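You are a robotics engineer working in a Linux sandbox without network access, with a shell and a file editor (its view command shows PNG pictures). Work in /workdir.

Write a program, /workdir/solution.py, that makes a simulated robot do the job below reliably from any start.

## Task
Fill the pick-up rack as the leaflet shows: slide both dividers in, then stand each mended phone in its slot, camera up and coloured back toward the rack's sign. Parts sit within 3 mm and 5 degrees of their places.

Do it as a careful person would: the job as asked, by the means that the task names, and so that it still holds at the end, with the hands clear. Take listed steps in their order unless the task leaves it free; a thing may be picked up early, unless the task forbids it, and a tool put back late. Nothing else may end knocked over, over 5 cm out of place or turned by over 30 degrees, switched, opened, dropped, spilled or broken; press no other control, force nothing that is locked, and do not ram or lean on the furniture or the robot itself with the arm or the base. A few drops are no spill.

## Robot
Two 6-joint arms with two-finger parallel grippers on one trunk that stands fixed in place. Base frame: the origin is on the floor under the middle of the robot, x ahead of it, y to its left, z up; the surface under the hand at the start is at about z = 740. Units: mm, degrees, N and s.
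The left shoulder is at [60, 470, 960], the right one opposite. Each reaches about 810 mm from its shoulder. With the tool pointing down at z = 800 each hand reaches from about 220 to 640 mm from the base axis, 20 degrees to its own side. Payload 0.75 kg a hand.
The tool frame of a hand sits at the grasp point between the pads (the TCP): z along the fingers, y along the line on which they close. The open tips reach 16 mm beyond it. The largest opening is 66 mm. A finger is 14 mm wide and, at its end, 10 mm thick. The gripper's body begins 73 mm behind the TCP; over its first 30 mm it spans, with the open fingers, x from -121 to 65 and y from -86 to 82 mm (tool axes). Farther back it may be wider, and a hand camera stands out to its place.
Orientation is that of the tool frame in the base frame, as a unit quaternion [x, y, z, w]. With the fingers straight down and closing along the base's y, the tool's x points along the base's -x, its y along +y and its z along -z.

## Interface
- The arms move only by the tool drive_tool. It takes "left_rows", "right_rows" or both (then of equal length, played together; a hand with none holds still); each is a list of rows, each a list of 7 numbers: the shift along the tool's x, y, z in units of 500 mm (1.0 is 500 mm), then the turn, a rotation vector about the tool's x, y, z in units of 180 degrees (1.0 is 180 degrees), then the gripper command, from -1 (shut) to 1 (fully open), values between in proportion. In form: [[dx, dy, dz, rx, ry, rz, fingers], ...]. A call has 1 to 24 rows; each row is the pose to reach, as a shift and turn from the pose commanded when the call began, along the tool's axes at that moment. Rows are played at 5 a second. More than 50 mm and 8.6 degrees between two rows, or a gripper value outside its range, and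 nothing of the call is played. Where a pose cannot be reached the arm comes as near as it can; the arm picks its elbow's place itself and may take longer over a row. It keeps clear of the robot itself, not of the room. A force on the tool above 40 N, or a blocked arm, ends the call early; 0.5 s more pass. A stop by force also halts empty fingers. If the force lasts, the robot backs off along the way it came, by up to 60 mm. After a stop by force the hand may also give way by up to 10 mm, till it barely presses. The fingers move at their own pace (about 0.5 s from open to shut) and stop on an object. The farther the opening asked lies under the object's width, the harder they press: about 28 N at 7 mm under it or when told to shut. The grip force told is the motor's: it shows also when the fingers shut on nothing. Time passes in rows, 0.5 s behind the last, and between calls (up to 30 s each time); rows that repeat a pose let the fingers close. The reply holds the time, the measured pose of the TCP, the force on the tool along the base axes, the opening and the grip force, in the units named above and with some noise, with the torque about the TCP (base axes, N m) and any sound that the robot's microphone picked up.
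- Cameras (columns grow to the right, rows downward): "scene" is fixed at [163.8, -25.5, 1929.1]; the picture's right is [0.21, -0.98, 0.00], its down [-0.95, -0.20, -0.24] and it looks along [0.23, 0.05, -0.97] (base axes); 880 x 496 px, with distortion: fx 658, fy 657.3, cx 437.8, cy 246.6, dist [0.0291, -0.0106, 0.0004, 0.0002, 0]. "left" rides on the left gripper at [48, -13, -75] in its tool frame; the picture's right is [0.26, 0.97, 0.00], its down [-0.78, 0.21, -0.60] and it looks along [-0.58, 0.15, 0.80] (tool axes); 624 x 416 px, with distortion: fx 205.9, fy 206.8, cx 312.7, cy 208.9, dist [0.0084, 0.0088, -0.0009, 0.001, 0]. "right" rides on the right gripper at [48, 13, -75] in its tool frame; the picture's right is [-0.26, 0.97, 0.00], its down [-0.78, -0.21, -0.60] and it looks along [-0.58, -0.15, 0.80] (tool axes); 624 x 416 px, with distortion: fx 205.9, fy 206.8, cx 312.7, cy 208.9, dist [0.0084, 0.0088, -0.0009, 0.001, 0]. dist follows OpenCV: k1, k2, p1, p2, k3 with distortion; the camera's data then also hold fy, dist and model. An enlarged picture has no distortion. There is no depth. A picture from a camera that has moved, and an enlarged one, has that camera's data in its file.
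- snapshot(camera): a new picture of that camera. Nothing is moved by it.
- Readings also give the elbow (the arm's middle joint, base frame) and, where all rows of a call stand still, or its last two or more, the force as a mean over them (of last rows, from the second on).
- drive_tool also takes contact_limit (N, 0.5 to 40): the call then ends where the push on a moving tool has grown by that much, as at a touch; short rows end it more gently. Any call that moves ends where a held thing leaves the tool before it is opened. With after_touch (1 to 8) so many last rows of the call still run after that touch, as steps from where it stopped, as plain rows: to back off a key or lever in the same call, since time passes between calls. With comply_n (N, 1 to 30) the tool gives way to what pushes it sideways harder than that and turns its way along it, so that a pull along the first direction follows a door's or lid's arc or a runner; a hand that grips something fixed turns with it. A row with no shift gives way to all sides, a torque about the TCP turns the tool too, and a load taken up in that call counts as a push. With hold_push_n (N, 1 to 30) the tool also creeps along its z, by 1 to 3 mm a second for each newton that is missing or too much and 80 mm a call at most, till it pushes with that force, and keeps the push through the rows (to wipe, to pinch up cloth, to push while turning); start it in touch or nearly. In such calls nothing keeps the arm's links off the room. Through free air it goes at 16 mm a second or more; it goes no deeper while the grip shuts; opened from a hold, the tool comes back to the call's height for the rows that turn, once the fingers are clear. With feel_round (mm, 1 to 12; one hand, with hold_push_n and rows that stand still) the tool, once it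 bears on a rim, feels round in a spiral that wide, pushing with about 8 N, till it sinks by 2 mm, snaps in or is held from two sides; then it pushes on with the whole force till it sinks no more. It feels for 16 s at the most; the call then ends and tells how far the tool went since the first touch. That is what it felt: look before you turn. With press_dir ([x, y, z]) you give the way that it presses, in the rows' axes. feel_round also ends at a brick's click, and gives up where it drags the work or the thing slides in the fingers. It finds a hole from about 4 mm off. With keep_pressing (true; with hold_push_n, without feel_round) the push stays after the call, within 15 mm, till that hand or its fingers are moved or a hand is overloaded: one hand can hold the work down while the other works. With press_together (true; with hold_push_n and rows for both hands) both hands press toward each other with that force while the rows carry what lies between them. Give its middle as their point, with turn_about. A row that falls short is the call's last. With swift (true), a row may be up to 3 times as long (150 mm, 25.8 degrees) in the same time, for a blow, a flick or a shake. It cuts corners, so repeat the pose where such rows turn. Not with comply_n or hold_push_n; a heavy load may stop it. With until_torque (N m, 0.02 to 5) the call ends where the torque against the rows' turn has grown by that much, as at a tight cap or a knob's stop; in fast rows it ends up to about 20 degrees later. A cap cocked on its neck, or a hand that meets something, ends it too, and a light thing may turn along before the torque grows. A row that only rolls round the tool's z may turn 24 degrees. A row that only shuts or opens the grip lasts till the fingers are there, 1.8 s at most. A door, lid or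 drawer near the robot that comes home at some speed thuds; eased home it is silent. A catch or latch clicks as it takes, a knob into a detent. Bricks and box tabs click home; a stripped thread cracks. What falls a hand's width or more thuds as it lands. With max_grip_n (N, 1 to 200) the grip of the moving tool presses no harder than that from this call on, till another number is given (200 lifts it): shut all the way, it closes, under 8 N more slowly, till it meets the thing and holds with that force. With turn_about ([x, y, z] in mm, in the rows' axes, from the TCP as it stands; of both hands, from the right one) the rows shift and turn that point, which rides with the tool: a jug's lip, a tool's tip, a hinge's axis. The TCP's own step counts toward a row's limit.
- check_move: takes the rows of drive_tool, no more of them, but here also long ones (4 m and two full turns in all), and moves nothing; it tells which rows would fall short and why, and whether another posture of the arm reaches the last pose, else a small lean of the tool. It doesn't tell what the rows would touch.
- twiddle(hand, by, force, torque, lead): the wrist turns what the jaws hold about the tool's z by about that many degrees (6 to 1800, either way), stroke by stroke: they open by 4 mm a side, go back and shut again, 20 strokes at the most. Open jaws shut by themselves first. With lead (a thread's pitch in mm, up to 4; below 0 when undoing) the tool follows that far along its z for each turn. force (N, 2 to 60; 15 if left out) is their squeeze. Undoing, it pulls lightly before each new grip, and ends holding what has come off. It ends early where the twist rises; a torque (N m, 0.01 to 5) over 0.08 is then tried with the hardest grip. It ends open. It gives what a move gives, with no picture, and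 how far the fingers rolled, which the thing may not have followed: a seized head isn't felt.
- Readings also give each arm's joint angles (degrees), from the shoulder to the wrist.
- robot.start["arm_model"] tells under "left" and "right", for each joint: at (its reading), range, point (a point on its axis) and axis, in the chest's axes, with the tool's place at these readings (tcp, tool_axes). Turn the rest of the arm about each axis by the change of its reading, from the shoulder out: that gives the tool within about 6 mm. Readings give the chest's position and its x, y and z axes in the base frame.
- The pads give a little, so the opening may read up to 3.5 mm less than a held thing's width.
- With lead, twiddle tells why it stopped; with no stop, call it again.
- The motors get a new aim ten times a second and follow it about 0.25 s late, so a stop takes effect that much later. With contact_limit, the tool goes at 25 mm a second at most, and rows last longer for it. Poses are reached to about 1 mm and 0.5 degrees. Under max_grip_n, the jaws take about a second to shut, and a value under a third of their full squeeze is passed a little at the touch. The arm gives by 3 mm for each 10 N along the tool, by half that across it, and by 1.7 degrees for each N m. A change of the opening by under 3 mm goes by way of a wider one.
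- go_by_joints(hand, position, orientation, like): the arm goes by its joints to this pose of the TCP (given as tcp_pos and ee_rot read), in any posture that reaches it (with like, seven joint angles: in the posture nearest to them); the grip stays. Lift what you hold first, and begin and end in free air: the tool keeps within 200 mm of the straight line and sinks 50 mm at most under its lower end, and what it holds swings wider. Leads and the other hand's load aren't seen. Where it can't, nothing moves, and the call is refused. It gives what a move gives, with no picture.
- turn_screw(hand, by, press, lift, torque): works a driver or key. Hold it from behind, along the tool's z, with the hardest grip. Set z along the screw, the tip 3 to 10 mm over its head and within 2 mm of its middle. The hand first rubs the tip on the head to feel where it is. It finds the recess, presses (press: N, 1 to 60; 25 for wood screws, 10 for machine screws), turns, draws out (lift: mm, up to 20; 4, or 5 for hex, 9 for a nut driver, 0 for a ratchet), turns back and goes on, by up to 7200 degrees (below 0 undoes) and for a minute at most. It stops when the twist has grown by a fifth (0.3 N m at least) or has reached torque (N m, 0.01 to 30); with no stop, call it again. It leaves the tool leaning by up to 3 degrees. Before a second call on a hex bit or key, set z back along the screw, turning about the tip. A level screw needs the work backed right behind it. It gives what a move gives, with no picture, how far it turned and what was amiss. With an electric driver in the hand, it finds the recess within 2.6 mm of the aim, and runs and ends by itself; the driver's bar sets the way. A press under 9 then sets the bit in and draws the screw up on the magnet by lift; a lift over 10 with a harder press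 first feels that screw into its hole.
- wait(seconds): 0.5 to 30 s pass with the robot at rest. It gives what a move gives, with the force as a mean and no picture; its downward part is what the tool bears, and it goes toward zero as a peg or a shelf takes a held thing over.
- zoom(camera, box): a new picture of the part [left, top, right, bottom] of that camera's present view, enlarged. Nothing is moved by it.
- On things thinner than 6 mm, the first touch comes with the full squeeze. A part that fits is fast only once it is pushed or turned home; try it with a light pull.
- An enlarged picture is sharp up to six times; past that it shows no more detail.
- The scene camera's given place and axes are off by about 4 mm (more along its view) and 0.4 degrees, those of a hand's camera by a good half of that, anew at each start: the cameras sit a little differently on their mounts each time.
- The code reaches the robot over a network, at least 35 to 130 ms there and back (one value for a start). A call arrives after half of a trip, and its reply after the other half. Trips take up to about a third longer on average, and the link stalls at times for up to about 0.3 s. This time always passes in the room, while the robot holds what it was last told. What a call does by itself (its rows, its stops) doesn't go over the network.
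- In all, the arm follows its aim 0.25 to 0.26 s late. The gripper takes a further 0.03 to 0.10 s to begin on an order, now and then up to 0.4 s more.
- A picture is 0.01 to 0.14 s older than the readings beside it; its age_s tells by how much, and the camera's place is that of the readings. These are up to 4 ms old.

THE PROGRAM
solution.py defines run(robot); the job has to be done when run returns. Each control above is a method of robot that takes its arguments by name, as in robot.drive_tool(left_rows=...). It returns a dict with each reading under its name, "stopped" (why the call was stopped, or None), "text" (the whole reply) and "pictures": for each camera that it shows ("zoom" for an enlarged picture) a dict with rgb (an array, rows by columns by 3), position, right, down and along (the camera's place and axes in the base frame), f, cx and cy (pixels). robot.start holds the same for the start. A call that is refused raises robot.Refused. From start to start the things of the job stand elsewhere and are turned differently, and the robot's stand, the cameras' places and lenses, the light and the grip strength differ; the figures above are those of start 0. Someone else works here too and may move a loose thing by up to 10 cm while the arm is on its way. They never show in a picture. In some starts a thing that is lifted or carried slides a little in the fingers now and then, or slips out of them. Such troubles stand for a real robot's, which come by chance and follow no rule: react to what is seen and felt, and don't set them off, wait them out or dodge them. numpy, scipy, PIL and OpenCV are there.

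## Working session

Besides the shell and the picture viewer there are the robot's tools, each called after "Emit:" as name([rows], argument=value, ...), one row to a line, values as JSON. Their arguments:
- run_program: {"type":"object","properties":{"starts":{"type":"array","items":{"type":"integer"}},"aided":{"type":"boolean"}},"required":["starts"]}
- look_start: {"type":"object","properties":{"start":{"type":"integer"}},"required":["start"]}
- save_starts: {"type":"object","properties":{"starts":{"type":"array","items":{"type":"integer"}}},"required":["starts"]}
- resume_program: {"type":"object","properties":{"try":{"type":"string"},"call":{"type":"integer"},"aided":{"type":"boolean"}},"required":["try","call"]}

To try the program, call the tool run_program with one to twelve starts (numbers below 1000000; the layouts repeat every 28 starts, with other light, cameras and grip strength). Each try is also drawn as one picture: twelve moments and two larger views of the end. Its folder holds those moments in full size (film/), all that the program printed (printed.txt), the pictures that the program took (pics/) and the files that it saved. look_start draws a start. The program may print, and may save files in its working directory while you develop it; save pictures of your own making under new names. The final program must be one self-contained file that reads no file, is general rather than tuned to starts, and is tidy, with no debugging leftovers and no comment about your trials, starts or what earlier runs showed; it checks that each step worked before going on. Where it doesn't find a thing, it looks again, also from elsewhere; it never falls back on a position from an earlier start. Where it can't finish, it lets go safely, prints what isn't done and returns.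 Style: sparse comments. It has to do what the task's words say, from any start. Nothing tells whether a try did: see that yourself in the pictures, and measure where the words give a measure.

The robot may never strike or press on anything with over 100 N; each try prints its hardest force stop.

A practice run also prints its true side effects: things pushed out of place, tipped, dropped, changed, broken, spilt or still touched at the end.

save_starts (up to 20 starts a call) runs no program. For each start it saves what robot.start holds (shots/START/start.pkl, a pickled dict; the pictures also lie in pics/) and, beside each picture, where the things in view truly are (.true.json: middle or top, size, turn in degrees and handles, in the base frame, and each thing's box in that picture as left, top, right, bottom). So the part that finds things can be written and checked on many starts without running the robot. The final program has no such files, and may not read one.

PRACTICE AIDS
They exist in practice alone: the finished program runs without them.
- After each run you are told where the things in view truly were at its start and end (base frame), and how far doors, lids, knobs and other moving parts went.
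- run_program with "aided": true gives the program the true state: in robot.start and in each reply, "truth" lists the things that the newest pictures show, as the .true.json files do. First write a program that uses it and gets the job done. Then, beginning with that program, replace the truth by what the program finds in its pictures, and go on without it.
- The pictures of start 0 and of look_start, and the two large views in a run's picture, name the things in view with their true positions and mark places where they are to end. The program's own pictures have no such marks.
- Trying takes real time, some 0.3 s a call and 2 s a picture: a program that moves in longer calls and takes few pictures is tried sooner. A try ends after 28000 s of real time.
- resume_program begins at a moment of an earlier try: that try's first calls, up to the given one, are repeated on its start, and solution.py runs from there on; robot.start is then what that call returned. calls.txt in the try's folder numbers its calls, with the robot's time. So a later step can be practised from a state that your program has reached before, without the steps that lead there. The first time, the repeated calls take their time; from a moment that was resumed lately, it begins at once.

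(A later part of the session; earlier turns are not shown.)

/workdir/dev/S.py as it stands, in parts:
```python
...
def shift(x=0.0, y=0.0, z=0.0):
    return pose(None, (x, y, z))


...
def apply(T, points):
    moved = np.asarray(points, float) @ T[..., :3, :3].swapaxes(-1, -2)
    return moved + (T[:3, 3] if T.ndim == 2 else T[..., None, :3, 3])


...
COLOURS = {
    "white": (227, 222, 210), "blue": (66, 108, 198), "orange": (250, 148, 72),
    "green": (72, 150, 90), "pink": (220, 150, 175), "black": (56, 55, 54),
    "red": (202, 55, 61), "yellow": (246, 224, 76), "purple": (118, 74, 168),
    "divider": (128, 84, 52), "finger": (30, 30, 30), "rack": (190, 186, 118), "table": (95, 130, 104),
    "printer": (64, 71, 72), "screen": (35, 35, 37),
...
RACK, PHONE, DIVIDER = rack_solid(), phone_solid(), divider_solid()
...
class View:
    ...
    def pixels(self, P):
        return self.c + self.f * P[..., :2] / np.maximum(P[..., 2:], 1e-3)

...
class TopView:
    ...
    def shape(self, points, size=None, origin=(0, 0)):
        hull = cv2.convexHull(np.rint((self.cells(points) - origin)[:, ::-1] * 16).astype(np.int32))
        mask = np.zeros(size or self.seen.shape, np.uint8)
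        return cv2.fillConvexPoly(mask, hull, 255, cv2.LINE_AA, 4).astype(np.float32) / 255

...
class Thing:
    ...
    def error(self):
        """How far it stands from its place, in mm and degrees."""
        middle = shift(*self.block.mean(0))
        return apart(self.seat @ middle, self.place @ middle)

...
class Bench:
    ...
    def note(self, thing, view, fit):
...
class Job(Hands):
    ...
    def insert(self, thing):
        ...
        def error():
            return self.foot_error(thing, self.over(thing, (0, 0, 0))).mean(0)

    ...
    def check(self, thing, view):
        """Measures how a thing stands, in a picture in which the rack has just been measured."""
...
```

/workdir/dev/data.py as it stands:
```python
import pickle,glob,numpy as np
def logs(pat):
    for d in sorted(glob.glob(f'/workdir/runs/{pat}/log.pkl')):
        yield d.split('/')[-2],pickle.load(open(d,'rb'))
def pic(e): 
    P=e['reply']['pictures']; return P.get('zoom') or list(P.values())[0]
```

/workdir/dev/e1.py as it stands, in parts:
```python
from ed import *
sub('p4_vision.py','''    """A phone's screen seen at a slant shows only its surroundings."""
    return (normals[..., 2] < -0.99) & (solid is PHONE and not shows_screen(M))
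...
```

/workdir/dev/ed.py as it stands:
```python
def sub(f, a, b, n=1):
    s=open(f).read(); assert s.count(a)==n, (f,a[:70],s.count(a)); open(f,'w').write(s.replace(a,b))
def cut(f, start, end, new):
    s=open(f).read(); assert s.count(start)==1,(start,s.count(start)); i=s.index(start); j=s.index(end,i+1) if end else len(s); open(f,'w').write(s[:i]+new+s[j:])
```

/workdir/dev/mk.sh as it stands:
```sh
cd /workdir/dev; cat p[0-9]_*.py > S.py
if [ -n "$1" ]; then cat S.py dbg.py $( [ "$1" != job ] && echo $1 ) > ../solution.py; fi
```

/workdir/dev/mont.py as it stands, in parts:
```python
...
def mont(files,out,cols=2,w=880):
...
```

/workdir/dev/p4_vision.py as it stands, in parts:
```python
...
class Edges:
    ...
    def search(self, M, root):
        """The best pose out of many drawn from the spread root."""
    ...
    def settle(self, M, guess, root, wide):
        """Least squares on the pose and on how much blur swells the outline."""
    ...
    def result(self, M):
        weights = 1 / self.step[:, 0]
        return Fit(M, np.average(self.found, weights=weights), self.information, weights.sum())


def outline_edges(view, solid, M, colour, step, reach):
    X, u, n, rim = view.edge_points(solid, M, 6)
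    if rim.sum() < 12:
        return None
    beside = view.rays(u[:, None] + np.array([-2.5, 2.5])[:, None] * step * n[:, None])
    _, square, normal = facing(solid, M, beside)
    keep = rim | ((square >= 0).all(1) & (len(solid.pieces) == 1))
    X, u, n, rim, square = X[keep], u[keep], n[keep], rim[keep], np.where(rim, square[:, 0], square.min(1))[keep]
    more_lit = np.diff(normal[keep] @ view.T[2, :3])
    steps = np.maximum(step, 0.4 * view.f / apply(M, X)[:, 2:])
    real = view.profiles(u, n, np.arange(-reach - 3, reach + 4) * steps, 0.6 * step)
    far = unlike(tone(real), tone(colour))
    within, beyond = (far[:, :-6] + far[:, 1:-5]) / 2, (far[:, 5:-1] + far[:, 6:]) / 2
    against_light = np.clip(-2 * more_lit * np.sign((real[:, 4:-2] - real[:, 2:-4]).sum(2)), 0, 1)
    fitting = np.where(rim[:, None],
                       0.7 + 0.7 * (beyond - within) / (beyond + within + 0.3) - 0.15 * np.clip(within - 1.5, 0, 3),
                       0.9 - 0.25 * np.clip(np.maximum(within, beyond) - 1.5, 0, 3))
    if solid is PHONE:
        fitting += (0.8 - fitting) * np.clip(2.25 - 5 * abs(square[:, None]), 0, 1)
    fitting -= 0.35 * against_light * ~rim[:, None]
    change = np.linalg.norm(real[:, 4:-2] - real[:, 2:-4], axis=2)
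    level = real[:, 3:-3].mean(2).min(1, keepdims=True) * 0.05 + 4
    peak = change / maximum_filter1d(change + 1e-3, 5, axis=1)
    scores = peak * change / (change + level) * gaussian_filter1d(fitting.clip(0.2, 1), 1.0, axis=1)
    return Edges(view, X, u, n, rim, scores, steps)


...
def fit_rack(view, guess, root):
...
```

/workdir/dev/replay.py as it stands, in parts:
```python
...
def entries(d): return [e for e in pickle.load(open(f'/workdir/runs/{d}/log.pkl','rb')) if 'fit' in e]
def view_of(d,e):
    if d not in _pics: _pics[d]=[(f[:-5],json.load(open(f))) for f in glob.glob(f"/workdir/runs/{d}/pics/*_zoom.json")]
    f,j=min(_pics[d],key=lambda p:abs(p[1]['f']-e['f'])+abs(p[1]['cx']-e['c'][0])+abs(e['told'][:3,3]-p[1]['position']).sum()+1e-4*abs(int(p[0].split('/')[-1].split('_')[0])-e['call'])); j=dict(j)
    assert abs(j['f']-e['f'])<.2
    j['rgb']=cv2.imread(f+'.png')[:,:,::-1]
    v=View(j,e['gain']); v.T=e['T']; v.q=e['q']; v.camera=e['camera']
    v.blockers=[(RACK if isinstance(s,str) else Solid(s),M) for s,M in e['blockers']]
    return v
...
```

```bash
cd /workdir/runs/021_start39; grep -n -B14 'CHECK purple' dbg.txt | tail -16 | cut -c1-200; grep -E 'scene rack' dbg.txt | awk 'NR%4==0' | cut -c1-200; cat pics/000_scene.json
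```

```text
--
2742-  f1276 c1422 scene black phone q 0.68 n 44 col 0.8 d [-0.7 -0.  -4.5 -2.9 -0.1  0. ] err [0.7 7.4 4.2] yaw 0.4 (tilt 88/90)
2743-  f1277 c1422 scene black phone q 0.39 n 51 col 3.4 d [ 0.   0.  -2.7 -2.  -0.4  0. ] err [ 2.9 13.1  3.6] yaw 0.0 (tilt 83/90)
2744-  CHECK black phone [ 1.2 -1.4  0. ] 1.9 mm 0.2 deg TRUE [ 3.2  1.5 -0.5] tilt 90
2745-  f1278 c1422 scene red phone q 0.81 n 44 col 0.8 d [ 0.1  0.   2.1  0.1  0.3 -0. ] err [2.3 3.1 3.8] yaw 0.7 (tilt 90/90)
2746-  f1279 c1422 scene red phone q 0.73 n 44 col 0.8 d [-1.6 -0.  -4.1 -2.7  0.1  0. ] err [1.3 5.7 3.9] yaw 0.6 (tilt 87/90)
2747-  f1280 c1422 scene red phone q 0.58 n 46 col 4.9 d [ 2.6  0.   2.4  2.1 -0.  -0. ] err [5.7 6.  3.8] yaw 0.4 (tilt 87/90)
2748-  CHECK red phone [ 0.2 -2.1  0. ] 2.1 mm 0.3 deg TRUE [ 0.6  1.3 -0.5] tilt 90
2749-  f1281 c1422 scene yellow phone q 0.68 n 43 col 0.9 d [ 1.5 -0.  -1.6 -0.1  0.  -0. ] err [ 5.1 10.4  3.8] yaw -0.5 (tilt 90/90)
2750-  f1282 c1422 scene yellow phone q 0.70 n 45 col 1.8 d [ 0.  -0.  -2.1 -1.4  0.1 -0. ] err [2.9 7.4 3.8] yaw -0.4 (tilt 86/90)
2751-  f1283 c1422 scene yellow phone q 0.60 n 44 col 0.9 d [ 2.6  0.   4.   2.6 -0.  -0. ] err [5.9 8.5 4. ] yaw -0.5 (tilt 88/90)
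2752-  CHECK yellow phone [ 1.4  1.6 -0. ] 2.1 mm 0.1 deg TRUE [ 1.  -2.2 -0.5] tilt 90
2753-  f1284 c1422 scene purple phone q 0.79 n 41 col 0.7 d [-0.   0.   2.4  0.1 -0.1 -0. ] err [2.2 5.1 3.8] yaw 0.4 (tilt 90/90)
2754-  f1285 c1422 scene purple phone q 0.75 n 43 col 0.6 d [-1.  -0.  -3.9 -2.6 -0.1  0. ] err [1.9 7.6 3.9] yaw 0.4 (tilt 87/90)
2755-  f1286 c1422 scene purple phone q 0.23 n 43 col 6.5 d [-1.2 -0.   0.8  0.3  0.2  0. ] err [ 2.5 10.7  3.7] yaw 0.6 (tilt 86/90)
2756:  CHECK purple phone [-0.3 -2.4  0. ] 2.4 mm 0.2 deg TRUE [ 0.7  0.4 -0.5] tilt 90
  f021 c24 scene rack q 0.65 n 1345 d [ 0.  -0.4  7.8 -0.4 -0.1 -0. ] err [ -0.9 -11.4   8.3] yaw -0.1 (tilt 0/0)
  f101 c185 scene rack q 0.59 n 1011 d [ 0.4 -0.2  1.5 -0.  -0.  -0.1] err [2.8 2.3 2. ] yaw 0.2 (tilt 0/0)
  f213 c397 scene rack q 0.56 n 780 d [-1.3  2.3  9.5 -0.8  0.3 -0.7] err [ 1.   5.7 10. ] yaw -0.3 (tilt 1/0)
  f217 c400 scene rack q 0.63 n 776 d [ 8.4 -3.5  6.5 -0.8  0.2  0.1] err [1.5 3.8 7. ] yaw 0.1 (tilt 1/0)
  f235 c416 scene rack q 0.46 n 629 d [ -3.3   1.3 -17.7   2.5   3.5   0.2] err [  2.    3.7 -17.3] yaw -179.8 (tilt 4/0)
  f271 c463 scene rack q 0.65 n 940 d [-10.8   2.5  27.9  -1.5   2.3   0. ] err [-6.   9.  28.3] yaw -0.0 (tilt 3/0)
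  f291 c481 scene rack q 0.55 n 741 d [-1.6  0.7 10.8 -0.6  0.3 -0.8] err [ 0.6  6.  11.3] yaw -0.3 (tilt 1/0)
  f318 c504 scene rack q 0.53 n 746 d [-2.1  1.6 11.2 -0.6  0.3 -0.3] err [ 0.5  6.1 11.7] yaw -0.2 (tilt 1/0)
  f322 c507 scene rack q 0.64 n 766 d [ 8.8 -3.7  5.1 -0.7  0.   0.1] err [1.9 3.5 5.6] yaw 0.1 (tilt 1/0)
  f358 c570 scene rack q 0.47 n 661 d [  1.8   1.5 -13.4   2.    0.5   0.2] err [  1.9   3.8 -12.9] yaw -179.8 (tilt 2/0)
  f412 c653 scene rack q 0.66 n 817 d [-7.8  3.1 26.3 -1.5  2.3  0.1] err [-5.4  8.8 26.7] yaw 0.1 (tilt 3/0)
  f439 c682 scene rack q 0.58 n 702 d [-0.3 -1.3 20.6 -0.8  0.4  0.4] err [-2.7  7.6 21.1] yaw 0.2 (tilt 1/0)
  f498 c738 scene rack q 0.58 n 693 d [-1.2 -0.9 19.9 -0.7  0.4 -0. ] err [-2.7  7.5 20.4] yaw 0.2 (tilt 1/0)
  f527 c789 scene rack q 0.74 n 646 d [-8.1 -0.1 17.  -2.3  1.5  0.1] err [-2.1  6.6 17.5] yaw 0.0 (tilt 3/0)
  f556 c808 scene rack q 0.59 n 595 d [ 4.8  4.6  4.3  0.4 -0.1  0.3] err [3.5 7.1 4.8] yaw 0.1 (tilt 0/0)
  f610 c837 scene rack q 0.61 n 577 d [-0.   7.2  4.2  0.5 -0.  -0.3] err [3.5 7.2 4.7] yaw 0.1 (tilt 0/0)
  f688 c916 scene rack q 0.54 n 534 d [-1.5  0.   3.4 -0.1  0.  -0.1] err [2.7 6.4 3.9] yaw -0.2 (tilt 0/0)
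  f692 c919 scene rack q 0.53 n 541 d [-0.1 -1.4  4.2 -0.3  0.  -0.1] err [2.3 6.2 4.7] yaw -0.1 (tilt 0/0)
  f729 c961 scene rack q 0.51 n 551 d [-0.8 -0.4  4.1 -0.2  0.  -0.1] err [2.3 6.4 4.6] yaw -0.2 (tilt 0/0)
  f733 c964 scene rack q 0.60 n 654 d [-5.9 -1.8 17.7 -0.7  0.5 -0. ] err [-2.8  7.8 18.2] yaw -0.0 (tilt 1/0)
  f795 c1002 scene rack q 0.56 n 569 d [ 5.5  6.9  3.9  0.5 -0.1 -0.6] err [2.8 7.4 4.4] yaw 0.0 (tilt 1/0)
  f827 c1031 scene rack q 0.62 n 539 d [-1.7  4.9  4.4  0.8  0.1 -0. ] err [2.6 7.5 4.9] yaw -0.0 (tilt 1/0)
  f860 c1037 scene rack q 0.60 n 653 d [  0.2   0.3 -22.    0.3  -0.1   0. ] err [  3.1   3.4 -21.5] yaw -180.0 (tilt 0/0)
  f894 c1044 scene rack q 0.46 n 669 d [  6.5  -3.8 -12.4   0.2  -0.    1.3] err [ -5.9   5.9 -11.9] yaw -179.6 (tilt 0/0)
  f898 c1047 scene rack q 0.54 n 561 d [8.5 1.1 3.2 0.3 0.  0.1] err [3.4 7.4 3.7] yaw 0.5 (tilt 0/0)
  f933 c1086 scene rack q 0.54 n 555 d [-1.4  1.4  4.1  0.3  0.   0.2] err [3.1 7.5 4.6] yaw 0.4 (tilt 0/0)
  f937 c1089 scene rack q 0.55 n 555 d [ 0.1  0.3  3.7  0.3 -0.   0.1] err [3.2 7.5 4.2] yaw 0.4 (tilt 0/0)
  f975 c1129 scene rack q 0.61 n 510 d [ 1.1  2.4  3.8  0.3  0.  -0.5] err [3.3 7.7 4.3] yaw 0.5 (tilt 0/0)
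  f1036 c1169 scene rack q 0.60 n 506 d [-0.6  6.4  4.3  0.3 -0.1 -0.2] err [3.1 7.8 4.8] yaw 0.5 (tilt 0/0)
  f1096 c1227 scene rack q 0.53 n 583 d [ 0.2  0.7  3.4  0.3 -0.  -0.2] err [3.4 7.7 3.9] yaw 0.5 (tilt 0/0)
  f1100 c1230 scene rack q 0.51 n 583 d [-0.2  0.1  4.2  0.2  0.  -0.1] err [3.1 7.7 4.7] yaw 0.4 (tilt 0/0)
  f1109 c1256 scene rack q 0.56 n 552 d [ 0.8 -1.3 -9.5  1.   0.6 -1.5] err [ 0.7  4.9 -9. ] yaw -179.5 (tilt 1/0)
  f1118 c1272 scene rack q 0.55 n 549 d [ 0.9  2.   3.8  0.3  0.  -0.5] err [3.3 7.8 4.3] yaw 0.4 (tilt 0/0)
  f1151 c1291 scene rack q 0.56 n 568 d [ -0.4  -1.  -12.    1.3   2.3  -1.5] err [  0.5   4.9 -11.6] yaw -179.4 (tilt 3/0)
  f1155 c1293 scene rack q 0.16 n 123 d [-6.6  1.6  1.8 -0.  -1.2 -4.1] err [-48.2 989.9   2.3] yaw -157.1 (tilt 1/0)
  f1159 c1295 scene rack q 0.53 n 545 d [ 0.4 -0.   3.5  0.2  0.  -0.1] err [3.3 7.7 4. ] yaw 0.4 (tilt 0/0)
  f1192 c1341 scene rack q 0.55 n 563 d [ -0.6  -0.9 -11.5   1.5   2.6  -1.5] err [  0.4   5.  -11.1] yaw -179.4 (tilt 3/0)
  f1225 c1390 scene rack q 0.44 n 648 d [ 0.1 -4.2  7.9 -0.6  0.2  0. ] err [1.4 7.  8.4] yaw 0.2 (tilt 1/0)
  f1229 c1393 scene rack q 0.57 n 550 d [0.3 0.2 3.3 0.3 0.  0. ] err [3.5 7.9 3.8] yaw 0.5 (tilt 0/0)
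{"position": [116.7, -176.7, 2184.9], "right": [0.106, -0.9944, 0.0], "down": [-0.9598, -0.1023, -0.2614], "along": [0.2599, 0.0277, -0.9652], "f": 658.0, "cx": 437.8, "cy": 246.6, "fy": 657.3, "dist": [0.0291, -0.0106, 0.0004, 0.0002, 0], "model": "radial", "age_s": 0.043}
```

```bash
cd /workdir/runs/021_start33; grep -E 'scene rack' dbg.txt | awk 'NR%2==0' | cut -c1-200; cat pics/000_scene.json; cat ../../dev/mont.py; cat ../../dev/dv.py
```

```text
  f002 c8 scene rack q 0.70 n 1689 d [-0.7 -1.1  3.9  0.4  0.1  2. ] err [-0.1  2.8  4.4] yaw 0.0 (tilt 0/0)
  f021 c24 scene rack q 0.67 n 1583 d [-0.4  0.1  6.7  0.1  0.4  0. ] err [-0.5  3.2  7.2] yaw 0.0 (tilt 0/0)
  f041 c58 scene rack q 0.67 n 1590 d [ 0.4 -1.1  3.6 -0.   0.2 -0.1] err [-0.6 -0.8  4.1] yaw -0.1 (tilt 0/0)
  f132 c236 scene rack q 0.65 n 1132 d [ 1.3 -0.6  3.1  0.1  0.2  0.1] err [-0.7 -1.2  3.6] yaw -0.0 (tilt 0/0)
  f189 c323 scene rack q 0.64 n 961 d [ 0.4 -0.3  1.3  0.3  0.   0.1] err [-0.6 -1.3  1.8] yaw 0.0 (tilt 0/0)
  f260 c414 scene rack q 0.68 n 844 d [1.2 0.5 1.4 0.3 0.  0.2] err [-0.6 -1.3  1.9] yaw 0.0 (tilt 0/0)
  f358 c532 scene rack q 0.58 n 648 d [ 0.2 -3.2  1.  -0.2  0.1 -0.1] err [-2.9 -2.8  1.5] yaw 0.1 (tilt 0/0)
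  f403 c574 scene rack q 0.57 n 611 d [ 0.7 -2.9  0.7 -0.1  0.1  0.3] err [-2.9 -2.9  1.2] yaw 0.1 (tilt 0/0)
  f433 c592 scene rack q 0.57 n 621 d [ 0.8 -2.6  1.  -0.1  0.1  0.2] err [-3.  -2.9  1.5] yaw 0.1 (tilt 0/0)
  f463 c605 scene rack q 0.58 n 604 d [-0.  -1.6  0.7 -0.1  0.   0.5] err [-3.  -2.9  1.2] yaw 0.1 (tilt 0/0)
  f493 c619 scene rack q 0.58 n 614 d [-1.1 -3.7  1.5 -0.2  0.1  0.7] err [-3.2 -2.9  2. ] yaw 0.1 (tilt 0/0)
  f523 c641 scene rack q 0.58 n 600 d [ 0.5 -2.8  1.2 -0.1  0.1  0.5] err [-3.4 -3.   1.7] yaw -0.1 (tilt 0/0)
  f553 c689 scene rack q 0.60 n 680 d [-1.6 -3.4  1.2 -0.2  0.1  1.2] err [-3.4 -3.   1.7] yaw -0.1 (tilt 0/0)
  f576 c720 scene rack q 0.53 n 687 d [ 0.9 -2.8  1.1 -0.1  0.1  0.3] err [-3.4 -3.   1.6] yaw -0.1 (tilt 0/0)
  f578 c722 scene rack q 0.39 n 797 d [ 0.3  9.2 -2.  -0.9 -0.6 -0.1] err [-6.2 -4.6 -1.5] yaw 179.9 (tilt 1/0)
  f580 c723 scene rack q 0.55 n 787 d [-0.  -2.7  1.5 -0.2  0.1  0. ] err [-3.3 -2.9  2. ] yaw -0.1 (tilt 0/0)
  f587 c737 scene rack q 0.57 n 601 d [-1.5 -2.5  0.7 -0.1  0.1  0.5] err [-3.3 -3.1  1.2] yaw -0.1 (tilt 0/0)
  f591 c752 scene rack q 0.58 n 615 d [ 0.1 -3.   1.1 -0.1  0.1  0.6] err [-3.2 -3.   1.6] yaw -0.0 (tilt 0/0)
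  f621 c766 scene rack q 0.57 n 612 d [-2.3 -3.7  1.2 -0.3  0.1  0.9] err [-3.3 -3.   1.7] yaw -0.1 (tilt 0/0)
{"position": [281.9, -313.0, 1806.2], "right": [0.9363, -0.3512, 0.0], "down": [-0.3382, -0.9015, -0.2701], "along": [0.0949, 0.2529, -0.9628], "f": 588.5, "cx": 437.8, "cy": 246.6, "fy": 587.9, "dist": [0.0291, -0.0106, 0.0004, 0.0002, 0], "model": "radial", "age_s": 0.09}import sys,cv2,numpy as np
def mont(files,out,cols=2,w=880):
    ims=[]
    for f in files:
        im=cv2.imread(f) if isinstance(f,str) else f
        im=cv2.resize(im,(w,int(im.shape[0]*w/im.shape[1])),interpolation=cv2.INTER_AREA)
        if isinstance(f,str): cv2.putText(im,f.split('/')[-1][:-4],(5,16),0,.55,(0,0,255),1)
        ims.append(im)
    h=max(i.shape[0] for i in ims)
    ims=[np.vstack([i,np.zeros((h-i.shape[0],w,3),np.uint8)]) for i in ims]
    while len(ims)%cols: ims.append(np.zeros_like(ims[0]))
    cv2.imwrite(out,np.vstack([np.hstack(ims[i:i+cols]) for i in range(0,len(ims),cols)]))
if __name__=='__main__':
    mont(sys.argv[3:],'/workdir/pics/m.png',int(sys.argv[1]),int(sys.argv[2]))
from S import *
from data import *
from mont import mont
import time
np.set_printoptions(suppress=True,linewidth=200,precision=2)
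def nominal(h):
    return twist(np.array([48,-12.8,-75,-31.14,-23.99,72.42]) if h=='left' else np.array([48,12.8,-75,-25.67,-33.42,100.78]))
def handview(e,h,w=66):
    v=View(pic(e)); v.read=v.told@inv(nominal(h))
    v.blockers=[(fingers_solid(w,3),inv(nominal(h)))]
    return v
def draw(view,items,k=1.5,im=None):
    if im is None: im=cv2.resize(view.image[:,:,::-1].astype(np.uint8),None,fx=k,fy=k,interpolation=cv2.INTER_CUBIC)
    for solid,M,col in items:
        X,u,n,_=view.edge_points(solid,M,4)
        for p in u: cv2.circle(im,tuple(((p+.5)*k*8-4).astype(int).tolist()),7,col,-1,cv2.LINE_AA,3)
    return im
def truth_rack(tr):
    t=[t for t in tr if t['name']=='pick-up rack'][0]; return pose(rz(t['yaw']),[*t['centre'][:2],740])
def truth_phone(tr,c):
    t=[t for t in tr if t['name']==c+' mended phone'][0]; return pose(rz(t['yaw']),t['centre']),t['tilt']
```

```bash
cd /workdir/runs/021_start33; python3 - <<'E'
import cv2,numpy as np,sys
sys.path.insert(0,'../../dev')
from mont import mont
ims=[cv2.imread(f) for f in ['f260_c414.jpg','f621_c766.jpg','../021_start39/f1229_c1393.jpg','../021_start39/f101_c185.jpg']]
print([i.shape for i in ims])
mont(ims,'/workdir/pics/m.png',2,900)
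E
```

```text
[(497, 880, 3), (497, 880, 3), (497, 880, 3), (497, 880, 3)]
```

View /workdir/pics/m.png

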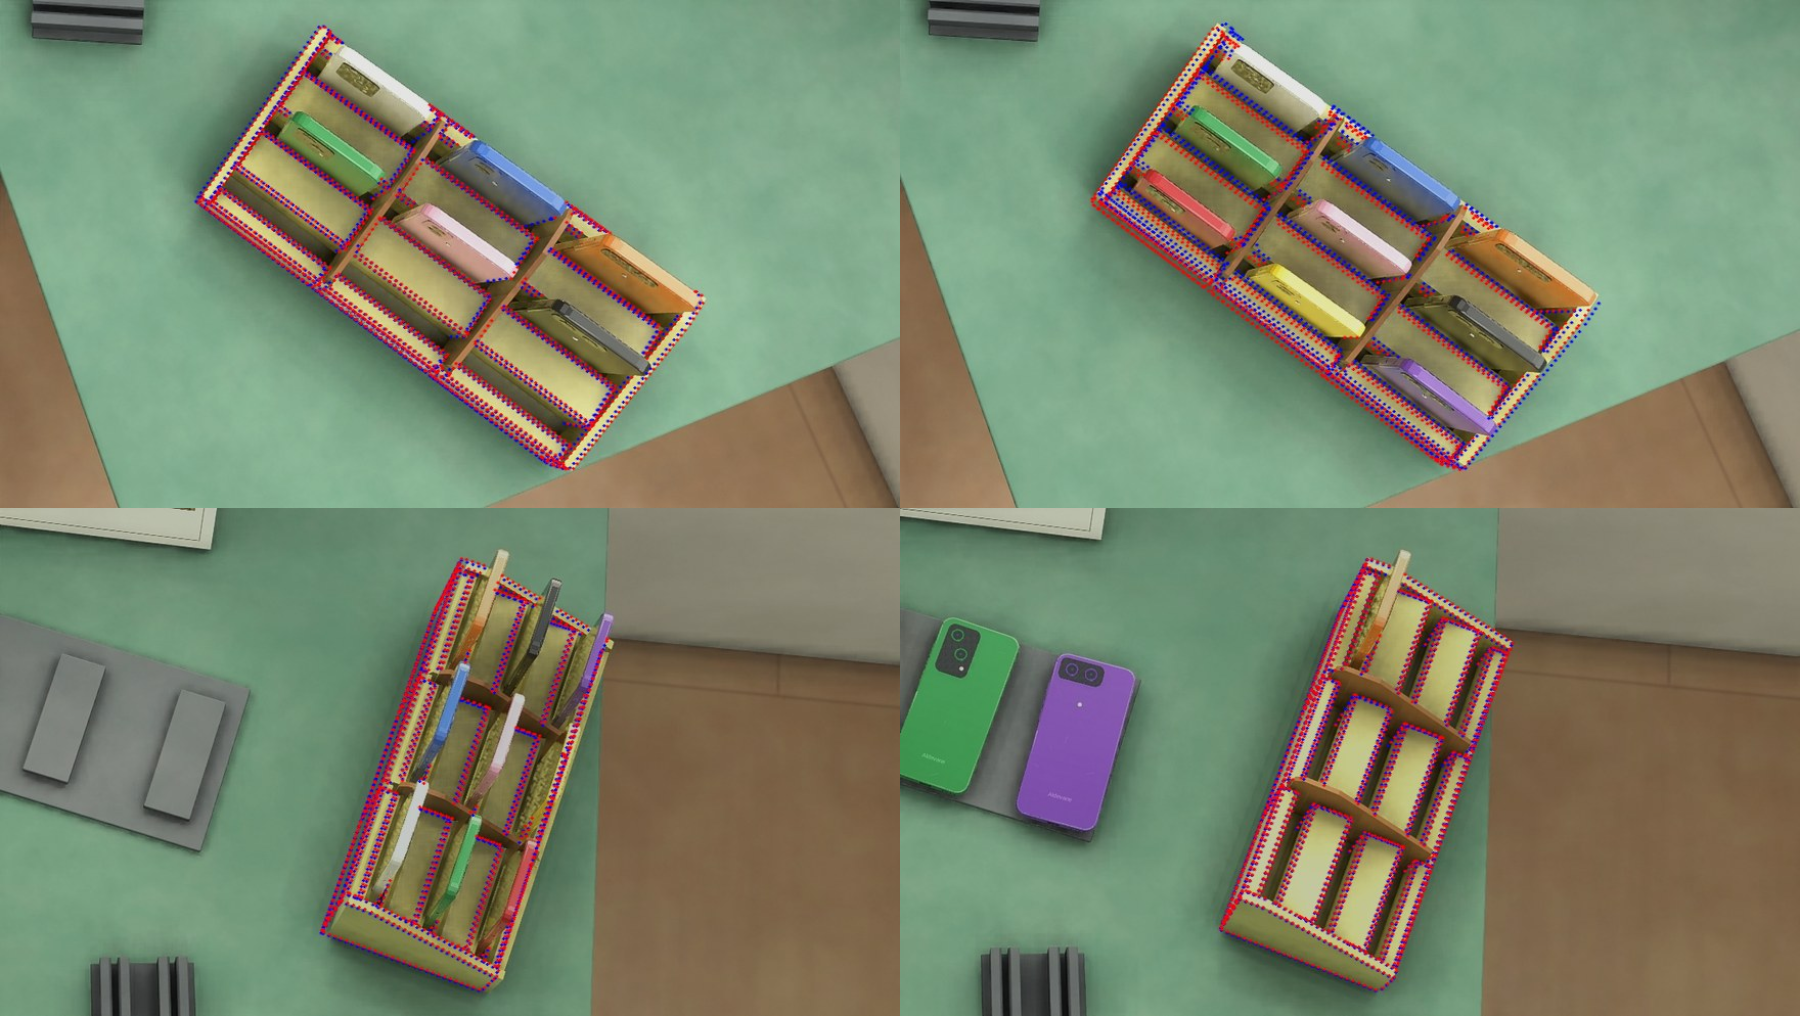

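```bash
cd /workdir/dev; cat > t90.py <<'E'
# collects the review pictures of a run, with the true seats
from replay import *
import re,sys,os
def collect(run):
    out=[]
    for d in sorted(glob.glob(f'/workdir/runs/{run}_start*')):
        name=d.split('/')[-1]; E={e['n']:e for e in entries(name)}
        cur=None; racks=[]
        for l in open(d+'/dbg.txt'):
            w=l.split()
            if len(w)>4 and w[0][0]=='f' and w[0][1:].isdigit() and w[3]=='rack':
                n=int(w[0][1:]); q=float(w[5])
                if racks and racks[-1][1]!=w[1]: racks=[]
                racks.append((n,w[1],q,[float(x) for x in re.findall(r'err \[([^\]]*)\]',l)[0].split()] if 'err' in l else None)); cur=None
            if w and w[0] in('CHECK','UNSEEN') and w[2]=='phone' and 'TRUE' in l:
                a,b=[np.array(x.split(),float) for x in re.findall(r'\[([^\]]*)\]',l)]
                if cur is None:
                    cur=SimpleNamespace(run=name,e=E[racks[0][0]],all=[E[r[0]] for r in racks],phones={},camera=E[racks[0][0]]['camera']); out.append(cur)
                cur.phones[w[1]]=(a,b,float(w[-1]))
    return out
if __name__=='__main__':
    C=sum((collect(r) for r in sys.argv[1:]),[])
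    C=[c for c in C if max(np.linalg.norm(b) for a,b,t in c.phones.values())<15]
    pickle.dump(C,open('reviews.pkl','wb'))
    from collections import Counter
    print(Counter((c.run,c.camera) for c in C))
E
python3 t90.py 021 020 019 018; ls ../runs | cut -c1-3 | uniq -c; grep -c TRUE ../runs/01[5-9]*/dbg.txt ../runs/020*/dbg.txt
```

```text
Counter({('021_start39', 'scene'): 33, ('018_start8', 'scene'): 18, ('018_start4', 'scene'): 17, ('021_start33', 'scene'): 15, ('018_start7', 'scene'): 15, ('021_start36', 'scene'): 14, ('021_start28', 'scene'): 12, ('021_start29', 'scene'): 12, ('021_start34', 'scene'): 12, ('018_start10', 'scene'): 12, ('018_start13', 'scene'): 12, ('021_start41', 'scene'): 11, ('018_start1', 'scene'): 11, ('021_start30', 'scene'): 10, ('021_start37', 'scene'): 10, ('018_start0', 'scene'): 10, ('018_start11', 'scene'): 10, ('021_start40', 'scene'): 9, ('018_start12', 'scene'): 9, ('018_start2', 'scene'): 9, ('018_start3', 'scene'): 9, ('018_start6', 'scene'): 8, ('018_start2', 'right'): 7, ('021_start32', 'scene'): 5, ('021_start38', 'right'): 5, ('021_start39', 'right'): 4, ('021_start37', 'right'): 2, ('021_start32', 'right'): 1, ('021_start33', 'right'): 1, ('021_start38', 'scene'): 1})
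      1 002
      1 003
      1 004
      4 005
      6 006
      2 007
      1 008
      1 009
      2 010
      1 011
      1 012
      1 013
      2 014
      3 015
      4 016
      6 017
     12 018
      1 019
      3 020
     12 021
../runs/015_start1/dbg.txt:0
../runs/015_start10/dbg.txt:6
../runs/015_start5/dbg.txt:1
../runs/016_start1/dbg.txt:5
../runs/016_start10/dbg.txt:8
../runs/016_start5/dbg.txt:11
../runs/016_start9/dbg.txt:5
../runs/017_start0/dbg.txt:0
../runs/017_start1/dbg.txt:225
../runs/017_start10/dbg.txt:95
../runs/017_start2/dbg.txt:0
../runs/017_start5/dbg.txt:98
../runs/017_start9/dbg.txt:47
../runs/018_start0/dbg.txt:38
../runs/018_start1/dbg.txt:52
../runs/018_start10/dbg.txt:52
../runs/018_start11/dbg.txt:45
../runs/018_start12/dbg.txt:47
../runs/018_start13/dbg.txt:67
../runs/018_start2/dbg.txt:41
../runs/018_start3/dbg.txt:47
../runs/018_start4/dbg.txt:77
../runs/018_start6/dbg.txt:38
../runs/018_start7/dbg.txt:78
../runs/018_start8/dbg.txt:107
../runs/019_start0/dbg.txt:0
../runs/020_start0/dbg.txt:0
../runs/020_start11/dbg.txt:0
../runs/020_start8/dbg.txt:0
```

```bash
cd /workdir/dev; cat > t91.py <<'E'
# replays the in-rack checks
from replay import *
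import S,sys
from multiprocessing import Pool
C=pickle.load(open('reviews.pkl','rb'))
def bench_for(c):
    b=Bench(SimpleNamespace(arms={},calibration=None))
    for d in b.dividers: d.seat=d.place
    for p in b.phones:
        if p.colour in c.phones:
            a,t,tilt=c.phones[p.colour]; p.seat=shift(np.clip(t[0],-9,9)+0.7,0,0)@p.place
    return b
def one(c,rackfit=None):
    e=c.e; v=view_of(c.run,e); b=bench_for(c)
    fit=(rackfit or S.fit_rack)(v,*e['args'])
    v.blockers=[(s,M) for s,M in v.blockers if len(s.pieces)>1]
    b.note(b.rack,v,fit)
    job=SimpleNamespace(bench=b,rack=b.rack); out=[]
    for p in b.phones:
        if p.seat is not None:
            ok=Job.check(job,p,v); out.append((p.colour,ok,(p.seat-p.place)[:2,3],c.phones[p.colour][1][:2],p.error()[1],c.phones[p.colour][2]))
    return fit.quality,out
def report(cs,R,per=True):
    runs=sorted({c.run for c in cs}); A=[]
    for r in runs:
        E=np.array([a-t for c,(q,o) in zip(cs,R) if c.run==r for n,ok,a,t,ang,tilt in o if ok and tilt>87]); qs=[q for c,(q,o) in zip(cs,R) if c.run==r]
        un=sum(not ok for c,(q,o) in zip(cs,R) if c.run==r for n,ok,*_ in o)
        tip=sum(ok and ang>2.5 and tilt>88 for c,(q,o) in zip(cs,R) if c.run==r for n,ok,a,t,ang,tilt in o)
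        if not len(E): continue
        A.append(E)
        if per: print('%-12s n %3d q %.2f min %.2f mean %s rms %s max %s unseen %d falsetip %d'%(r,len(E),np.mean(qs),min(qs),E.mean(0).round(1),np.sqrt((E**2).mean(0)).round(1),abs(E).max(0).round(1),un,tip))
    print('ALL rms',np.sqrt(np.mean([(E**2).mean(0) for E in A],0)),'>2mm %.3f'%np.mean([(np.linalg.norm(E,axis=1)>2).mean() for E in A]))
def pick(k=4,cam='scene'):
    out=[]
    for r in sorted({c.run for c in C}):
        cs=[c for c in C if c.run==r and c.camera==cam]
        if cs: out+=[cs[i] for i in sorted(set(np.linspace(len(cs)//4,len(cs)-1,k).astype(int)))]
    return out
if __name__=='__main__':
    cs=pick(); t=time.time()
    with Pool(2) as p: R=p.map(one,cs)
    report(cs,R); print(time.time()-t)
E
OMP_NUM_THREADS=1 python3 t91.py
```

```text
018_start0   n  17 q 0.80 min 0.77 mean [-0.1  0.8] rms [0.6 0.9] max [1.9 1.5] unseen 0 falsetip 0
018_start1   n  20 q 0.75 min 0.72 mean [0.4 0.2] rms [0.5 0.5] max [1.2 1. ] unseen 1 falsetip 0
018_start10  n  18 q 0.59 min 0.57 mean [0.  0.7] rms [0.4 0.8] max [0.8 1.4] unseen 2 falsetip 0
018_start11  n  18 q 0.71 min 0.66 mean [-1.1  0.3] rms [1.9 0.6] max [4.3 1.7] unseen 1 falsetip 0
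018_start12  n  24 q 0.69 min 0.67 mean [0.1 0.1] rms [0.3 0.5] max [0.7 1.2] unseen 0 falsetip 0
018_start13  n  26 q 0.76 min 0.70 mean [0.  0.6] rms [0.4 1.9] max [0.9 9.3] unseen 0 falsetip 1
018_start2   n  16 q 0.55 min 0.50 mean [-1.4 -2.4] rms [1.5 3.3] max [2.3 6.4] unseen 0 falsetip 0
018_start3   n  22 q 0.79 min 0.77 mean [0.3 0.2] rms [0.5 0.3] max [1.  0.7] unseen 2 falsetip 0
018_start4   n  22 q 0.77 min 0.74 mean [0.1 0.8] rms [0.8 0.9] max [3.3 1.6] unseen 0 falsetip 0
018_start6   n  21 q 0.80 min 0.79 mean [-0.5  0.3] rms [0.6 0.6] max [0.9 1.5] unseen 0 falsetip 0
018_start7   n  24 q 0.78 min 0.76 mean [0.1 0.6] rms [0.5 0.7] max [1.1 1.2] unseen 0 falsetip 0
018_start8   n  24 q 0.77 min 0.75 mean [0.  1.1] rms [0.4 1.2] max [1.1 2. ] unseen 0 falsetip 0
021_start28  n  26 q 0.78 min 0.75 mean [-0.5  0.9] rms [1.4 1.5] max [6.4 3.7] unseen 0 falsetip 1
021_start29  n  21 q 0.74 min 0.73 mean [-0.4 -0.4] rms [0.6 0.7] max [1.5 1.5] unseen 1 falsetip 0
021_start30  n  20 q 0.65 min 0.62 mean [0.4 0.2] rms [1.  0.8] max [4.2 1.4] unseen 2 falsetip 0
021_start32  n  12 q 0.58 min 0.52 mean [0.  1.2] rms [0.5 1.7] max [0.8 3.4] unseen 2 falsetip 1
021_start33  n  28 q 0.62 min 0.57 mean [0.  1.9] rms [0.5 2.2] max [2.  3.3] unseen 1 falsetip 0
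021_start34  n  25 q 0.75 min 0.73 mean [0.  0.2] rms [0.6 0.6] max [1.1 1.4] unseen 1 falsetip 0
021_start36  n  22 q 0.80 min 0.75 mean [-0.1  0.2] rms [0.5 0.4] max [1.1 1.2] unseen 0 falsetip 0
021_start37  n  23 q 0.69 min 0.45 mean [-0.6 -1.2] rms [1.1 2.7] max [3.  5.2] unseen 0 falsetip 0
021_start38  n   1 q 0.83 min 0.83 mean [-0.   1.6] rms [0.  1.6] max [0.  1.6] unseen 0 falsetip 0
021_start39  n  32 q 0.58 min 0.54 mean [-0.6 -2.3] rms [1.1 2.9] max [3.4 6.4] unseen 1 falsetip 0
021_start40  n  24 q 0.76 min 0.73 mean [0.4 0. ] rms [0.4 0.4] max [0.9 0.8] unseen 0 falsetip 0
021_start41  n  20 q 0.80 min 0.79 mean [ 0.3 -0.2] rms [0.6 0.4] max [2.6 1.1] unseen 1 falsetip 0
ALL rms [0.82 1.44] >2mm 0.158
157.15198850631714
```

```bash
cd /workdir/dev; cat > t92.py <<'E'
from t91 import *
ims=[]
for r in sys.argv[1:]:
    c=[c for c in C if c.run==r and c.camera=='scene'][-1]; v=view_of(c.run,c.e)
    M=c.e['fit'][0]; u=v.pixels(apply(M,RACK.points)); lo=np.maximum(u.min(0)-25,0).astype(int); hi=(u.max(0)+25).astype(int)
    im=v.image[lo[1]:hi[1],lo[0]:hi[0],::-1].astype(np.uint8)
    if im.shape[0]>im.shape[1]: im=cv2.rotate(im,cv2.ROTATE_90_CLOCKWISE)
    ims.append(cv2.resize(im,None,fx=2,fy=2,interpolation=cv2.INTER_CUBIC))
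mont(ims,'/workdir/pics/m.png',2,950)
E
python3 t92.py 018_start2 021_start33 021_start37 021_start39
```

```text
(no output)
```

View /workdir/pics/m.png

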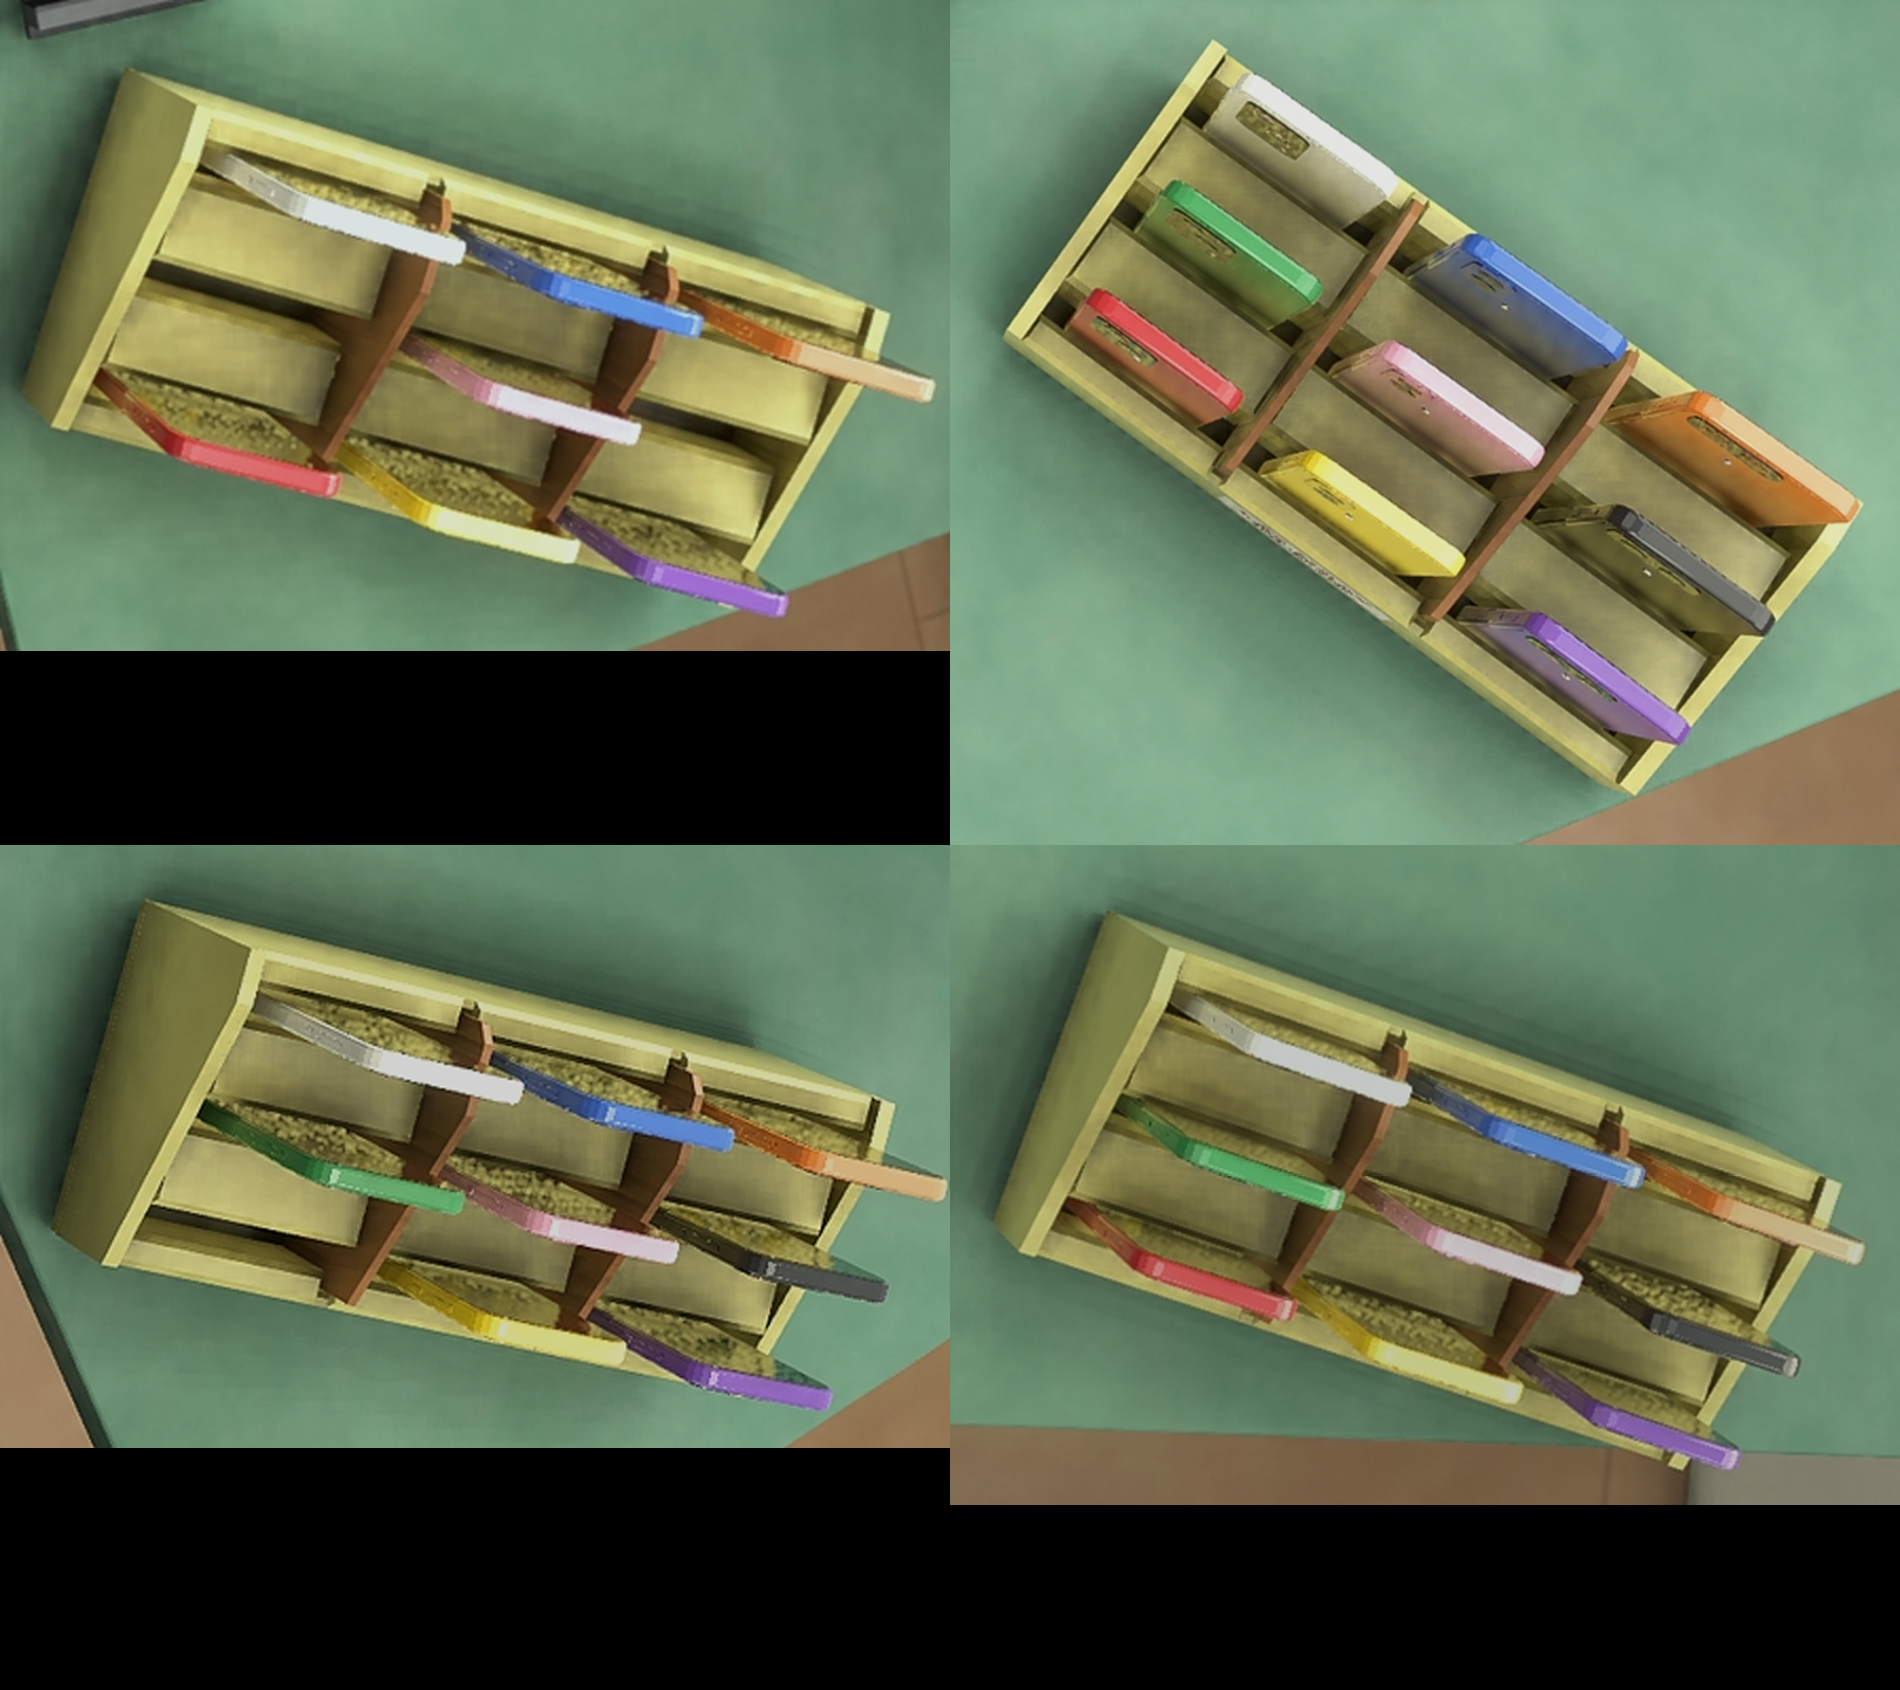

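```bash
cd /workdir/dev; python3 - <<'E'
from ed import *
sub('p4_vision.py','''    keep = rim | ((square >= 0).all(1) & (len(solid.pieces) == 1))
''','''    keep = rim | (square >= 0).all(1) if len(solid.pieces) == 1 else rim & (square[:, 1] < 0)
''',1)
E
sh mk.sh; cat > t93.py <<'E'
from t91 import *
def sil(v,guess,root):
    f=S.fit_rack(v,guess,root); M=f.M
    for step,reach in (1.5,7),(1,5),(1,3):
        e=outline_edges(v,RACK,M,COLOURS['rack'],step,reach)
        M=e.settle(e.search(M,np.diag([1,2,.5,.05,.05,.4])) if step>1 else M,guess,root,1.5 if step>1 else reach/2)
    return e.result(M)
def f(c): return one(c,sil)
if __name__=='__main__':
    cs=pick(); t=time.time()
    with Pool(2) as p: R=p.map(f,cs)
    report(cs,R); print(time.time()-t)
E
OMP_NUM_THREADS=1 python3 t93.py
```

```text
018_start0   n  17 q 0.91 min 0.91 mean [0.  0.8] rms [0.5 0.9] max [1.7 1.6] unseen 0 falsetip 0
018_start1   n  20 q 0.92 min 0.91 mean [0.4 0.6] rms [0.5 0.7] max [1.1 1.4] unseen 1 falsetip 0
018_start10  n  18 q 0.93 min 0.93 mean [-0.   0.5] rms [0.4 0.6] max [0.8 1.1] unseen 2 falsetip 0
018_start11  n  19 q 0.94 min 0.94 mean [-0.9  0.3] rms [1.3 0.7] max [3. 2.] unseen 0 falsetip 0
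018_start12  n  24 q 0.86 min 0.85 mean [ 0.2 -0.1] rms [0.3 0.5] max [0.7 1.1] unseen 0 falsetip 0
018_start13  n  26 q 0.88 min 0.86 mean [-0.1  0.9] rms [0.5 2. ] max [1.7 9.5] unseen 0 falsetip 1
018_start2   n  16 q 0.90 min 0.82 mean [-0.4 -0.1] rms [0.5 1.1] max [0.9 3.1] unseen 0 falsetip 0
018_start3   n  22 q 0.92 min 0.91 mean [0.3 0.1] rms [0.5 0.3] max [1.  0.8] unseen 2 falsetip 0
018_start4   n  22 q 0.90 min 0.90 mean [0.1 0.5] rms [0.8 0.7] max [3.1 1.5] unseen 0 falsetip 0
018_start6   n  21 q 0.90 min 0.90 mean [-0.7  0.1] rms [0.8 0.6] max [1.1 1.3] unseen 0 falsetip 0
018_start7   n  24 q 0.91 min 0.91 mean [0.  0.9] rms [0.4 0.9] max [1.1 1.3] unseen 0 falsetip 0
018_start8   n  24 q 0.87 min 0.86 mean [-0.   0.8] rms [0.4 1. ] max [1.1 1.7] unseen 0 falsetip 0
021_start28  n  26 q 0.90 min 0.89 mean [-0.5  0.9] rms [1.4 1.5] max [6.2 3.6] unseen 0 falsetip 1
021_start29  n  21 q 0.92 min 0.92 mean [-0.4 -0.2] rms [0.4 0.5] max [0.7 0.7] unseen 1 falsetip 0
021_start30  n  20 q 0.79 min 0.75 mean [0.3 0.1] rms [1.  0.8] max [4.2 1.3] unseen 2 falsetip 0
021_start32  n  12 q 0.85 min 0.84 mean [-0.1  1.3] rms [0.7 1.8] max [1.  3.6] unseen 2 falsetip 1
021_start33  n  28 q 0.92 min 0.92 mean [0.1 0.2] rms [0.3 0.4] max [0.6 0.8] unseen 1 falsetip 0
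021_start34  n  25 q 0.92 min 0.91 mean [0.  0.3] rms [0.6 0.7] max [1.1 1.4] unseen 1 falsetip 0
021_start36  n  22 q 0.91 min 0.90 mean [-0.2  0.1] rms [0.6 0.4] max [1.2 1.1] unseen 0 falsetip 0
021_start37  n  23 q 0.92 min 0.91 mean [-0.2  0.4] rms [0.6 0.6] max [1.4 1.2] unseen 0 falsetip 0
021_start38  n   1 q 0.89 min 0.89 mean [0.2 5.8] rms [0.2 5.8] max [0.2 5.8] unseen 0 falsetip 1
021_start39  n  32 q 0.92 min 0.92 mean [0.4 0.6] rms [1.2 0.9] max [3.4 2.5] unseen 1 falsetip 0
021_start40  n  24 q 0.92 min 0.91 mean [ 0.4 -0.1] rms [0.5 0.5] max [0.9 0.8] unseen 0 falsetip 0
021_start41  n  20 q 0.90 min 0.90 mean [0.2 0.3] rms [0.6 0.5] max [2.3 0.9] unseen 1 falsetip 0
ALL rms [0.7  1.48] >2mm 0.093
144.5399570465088
```

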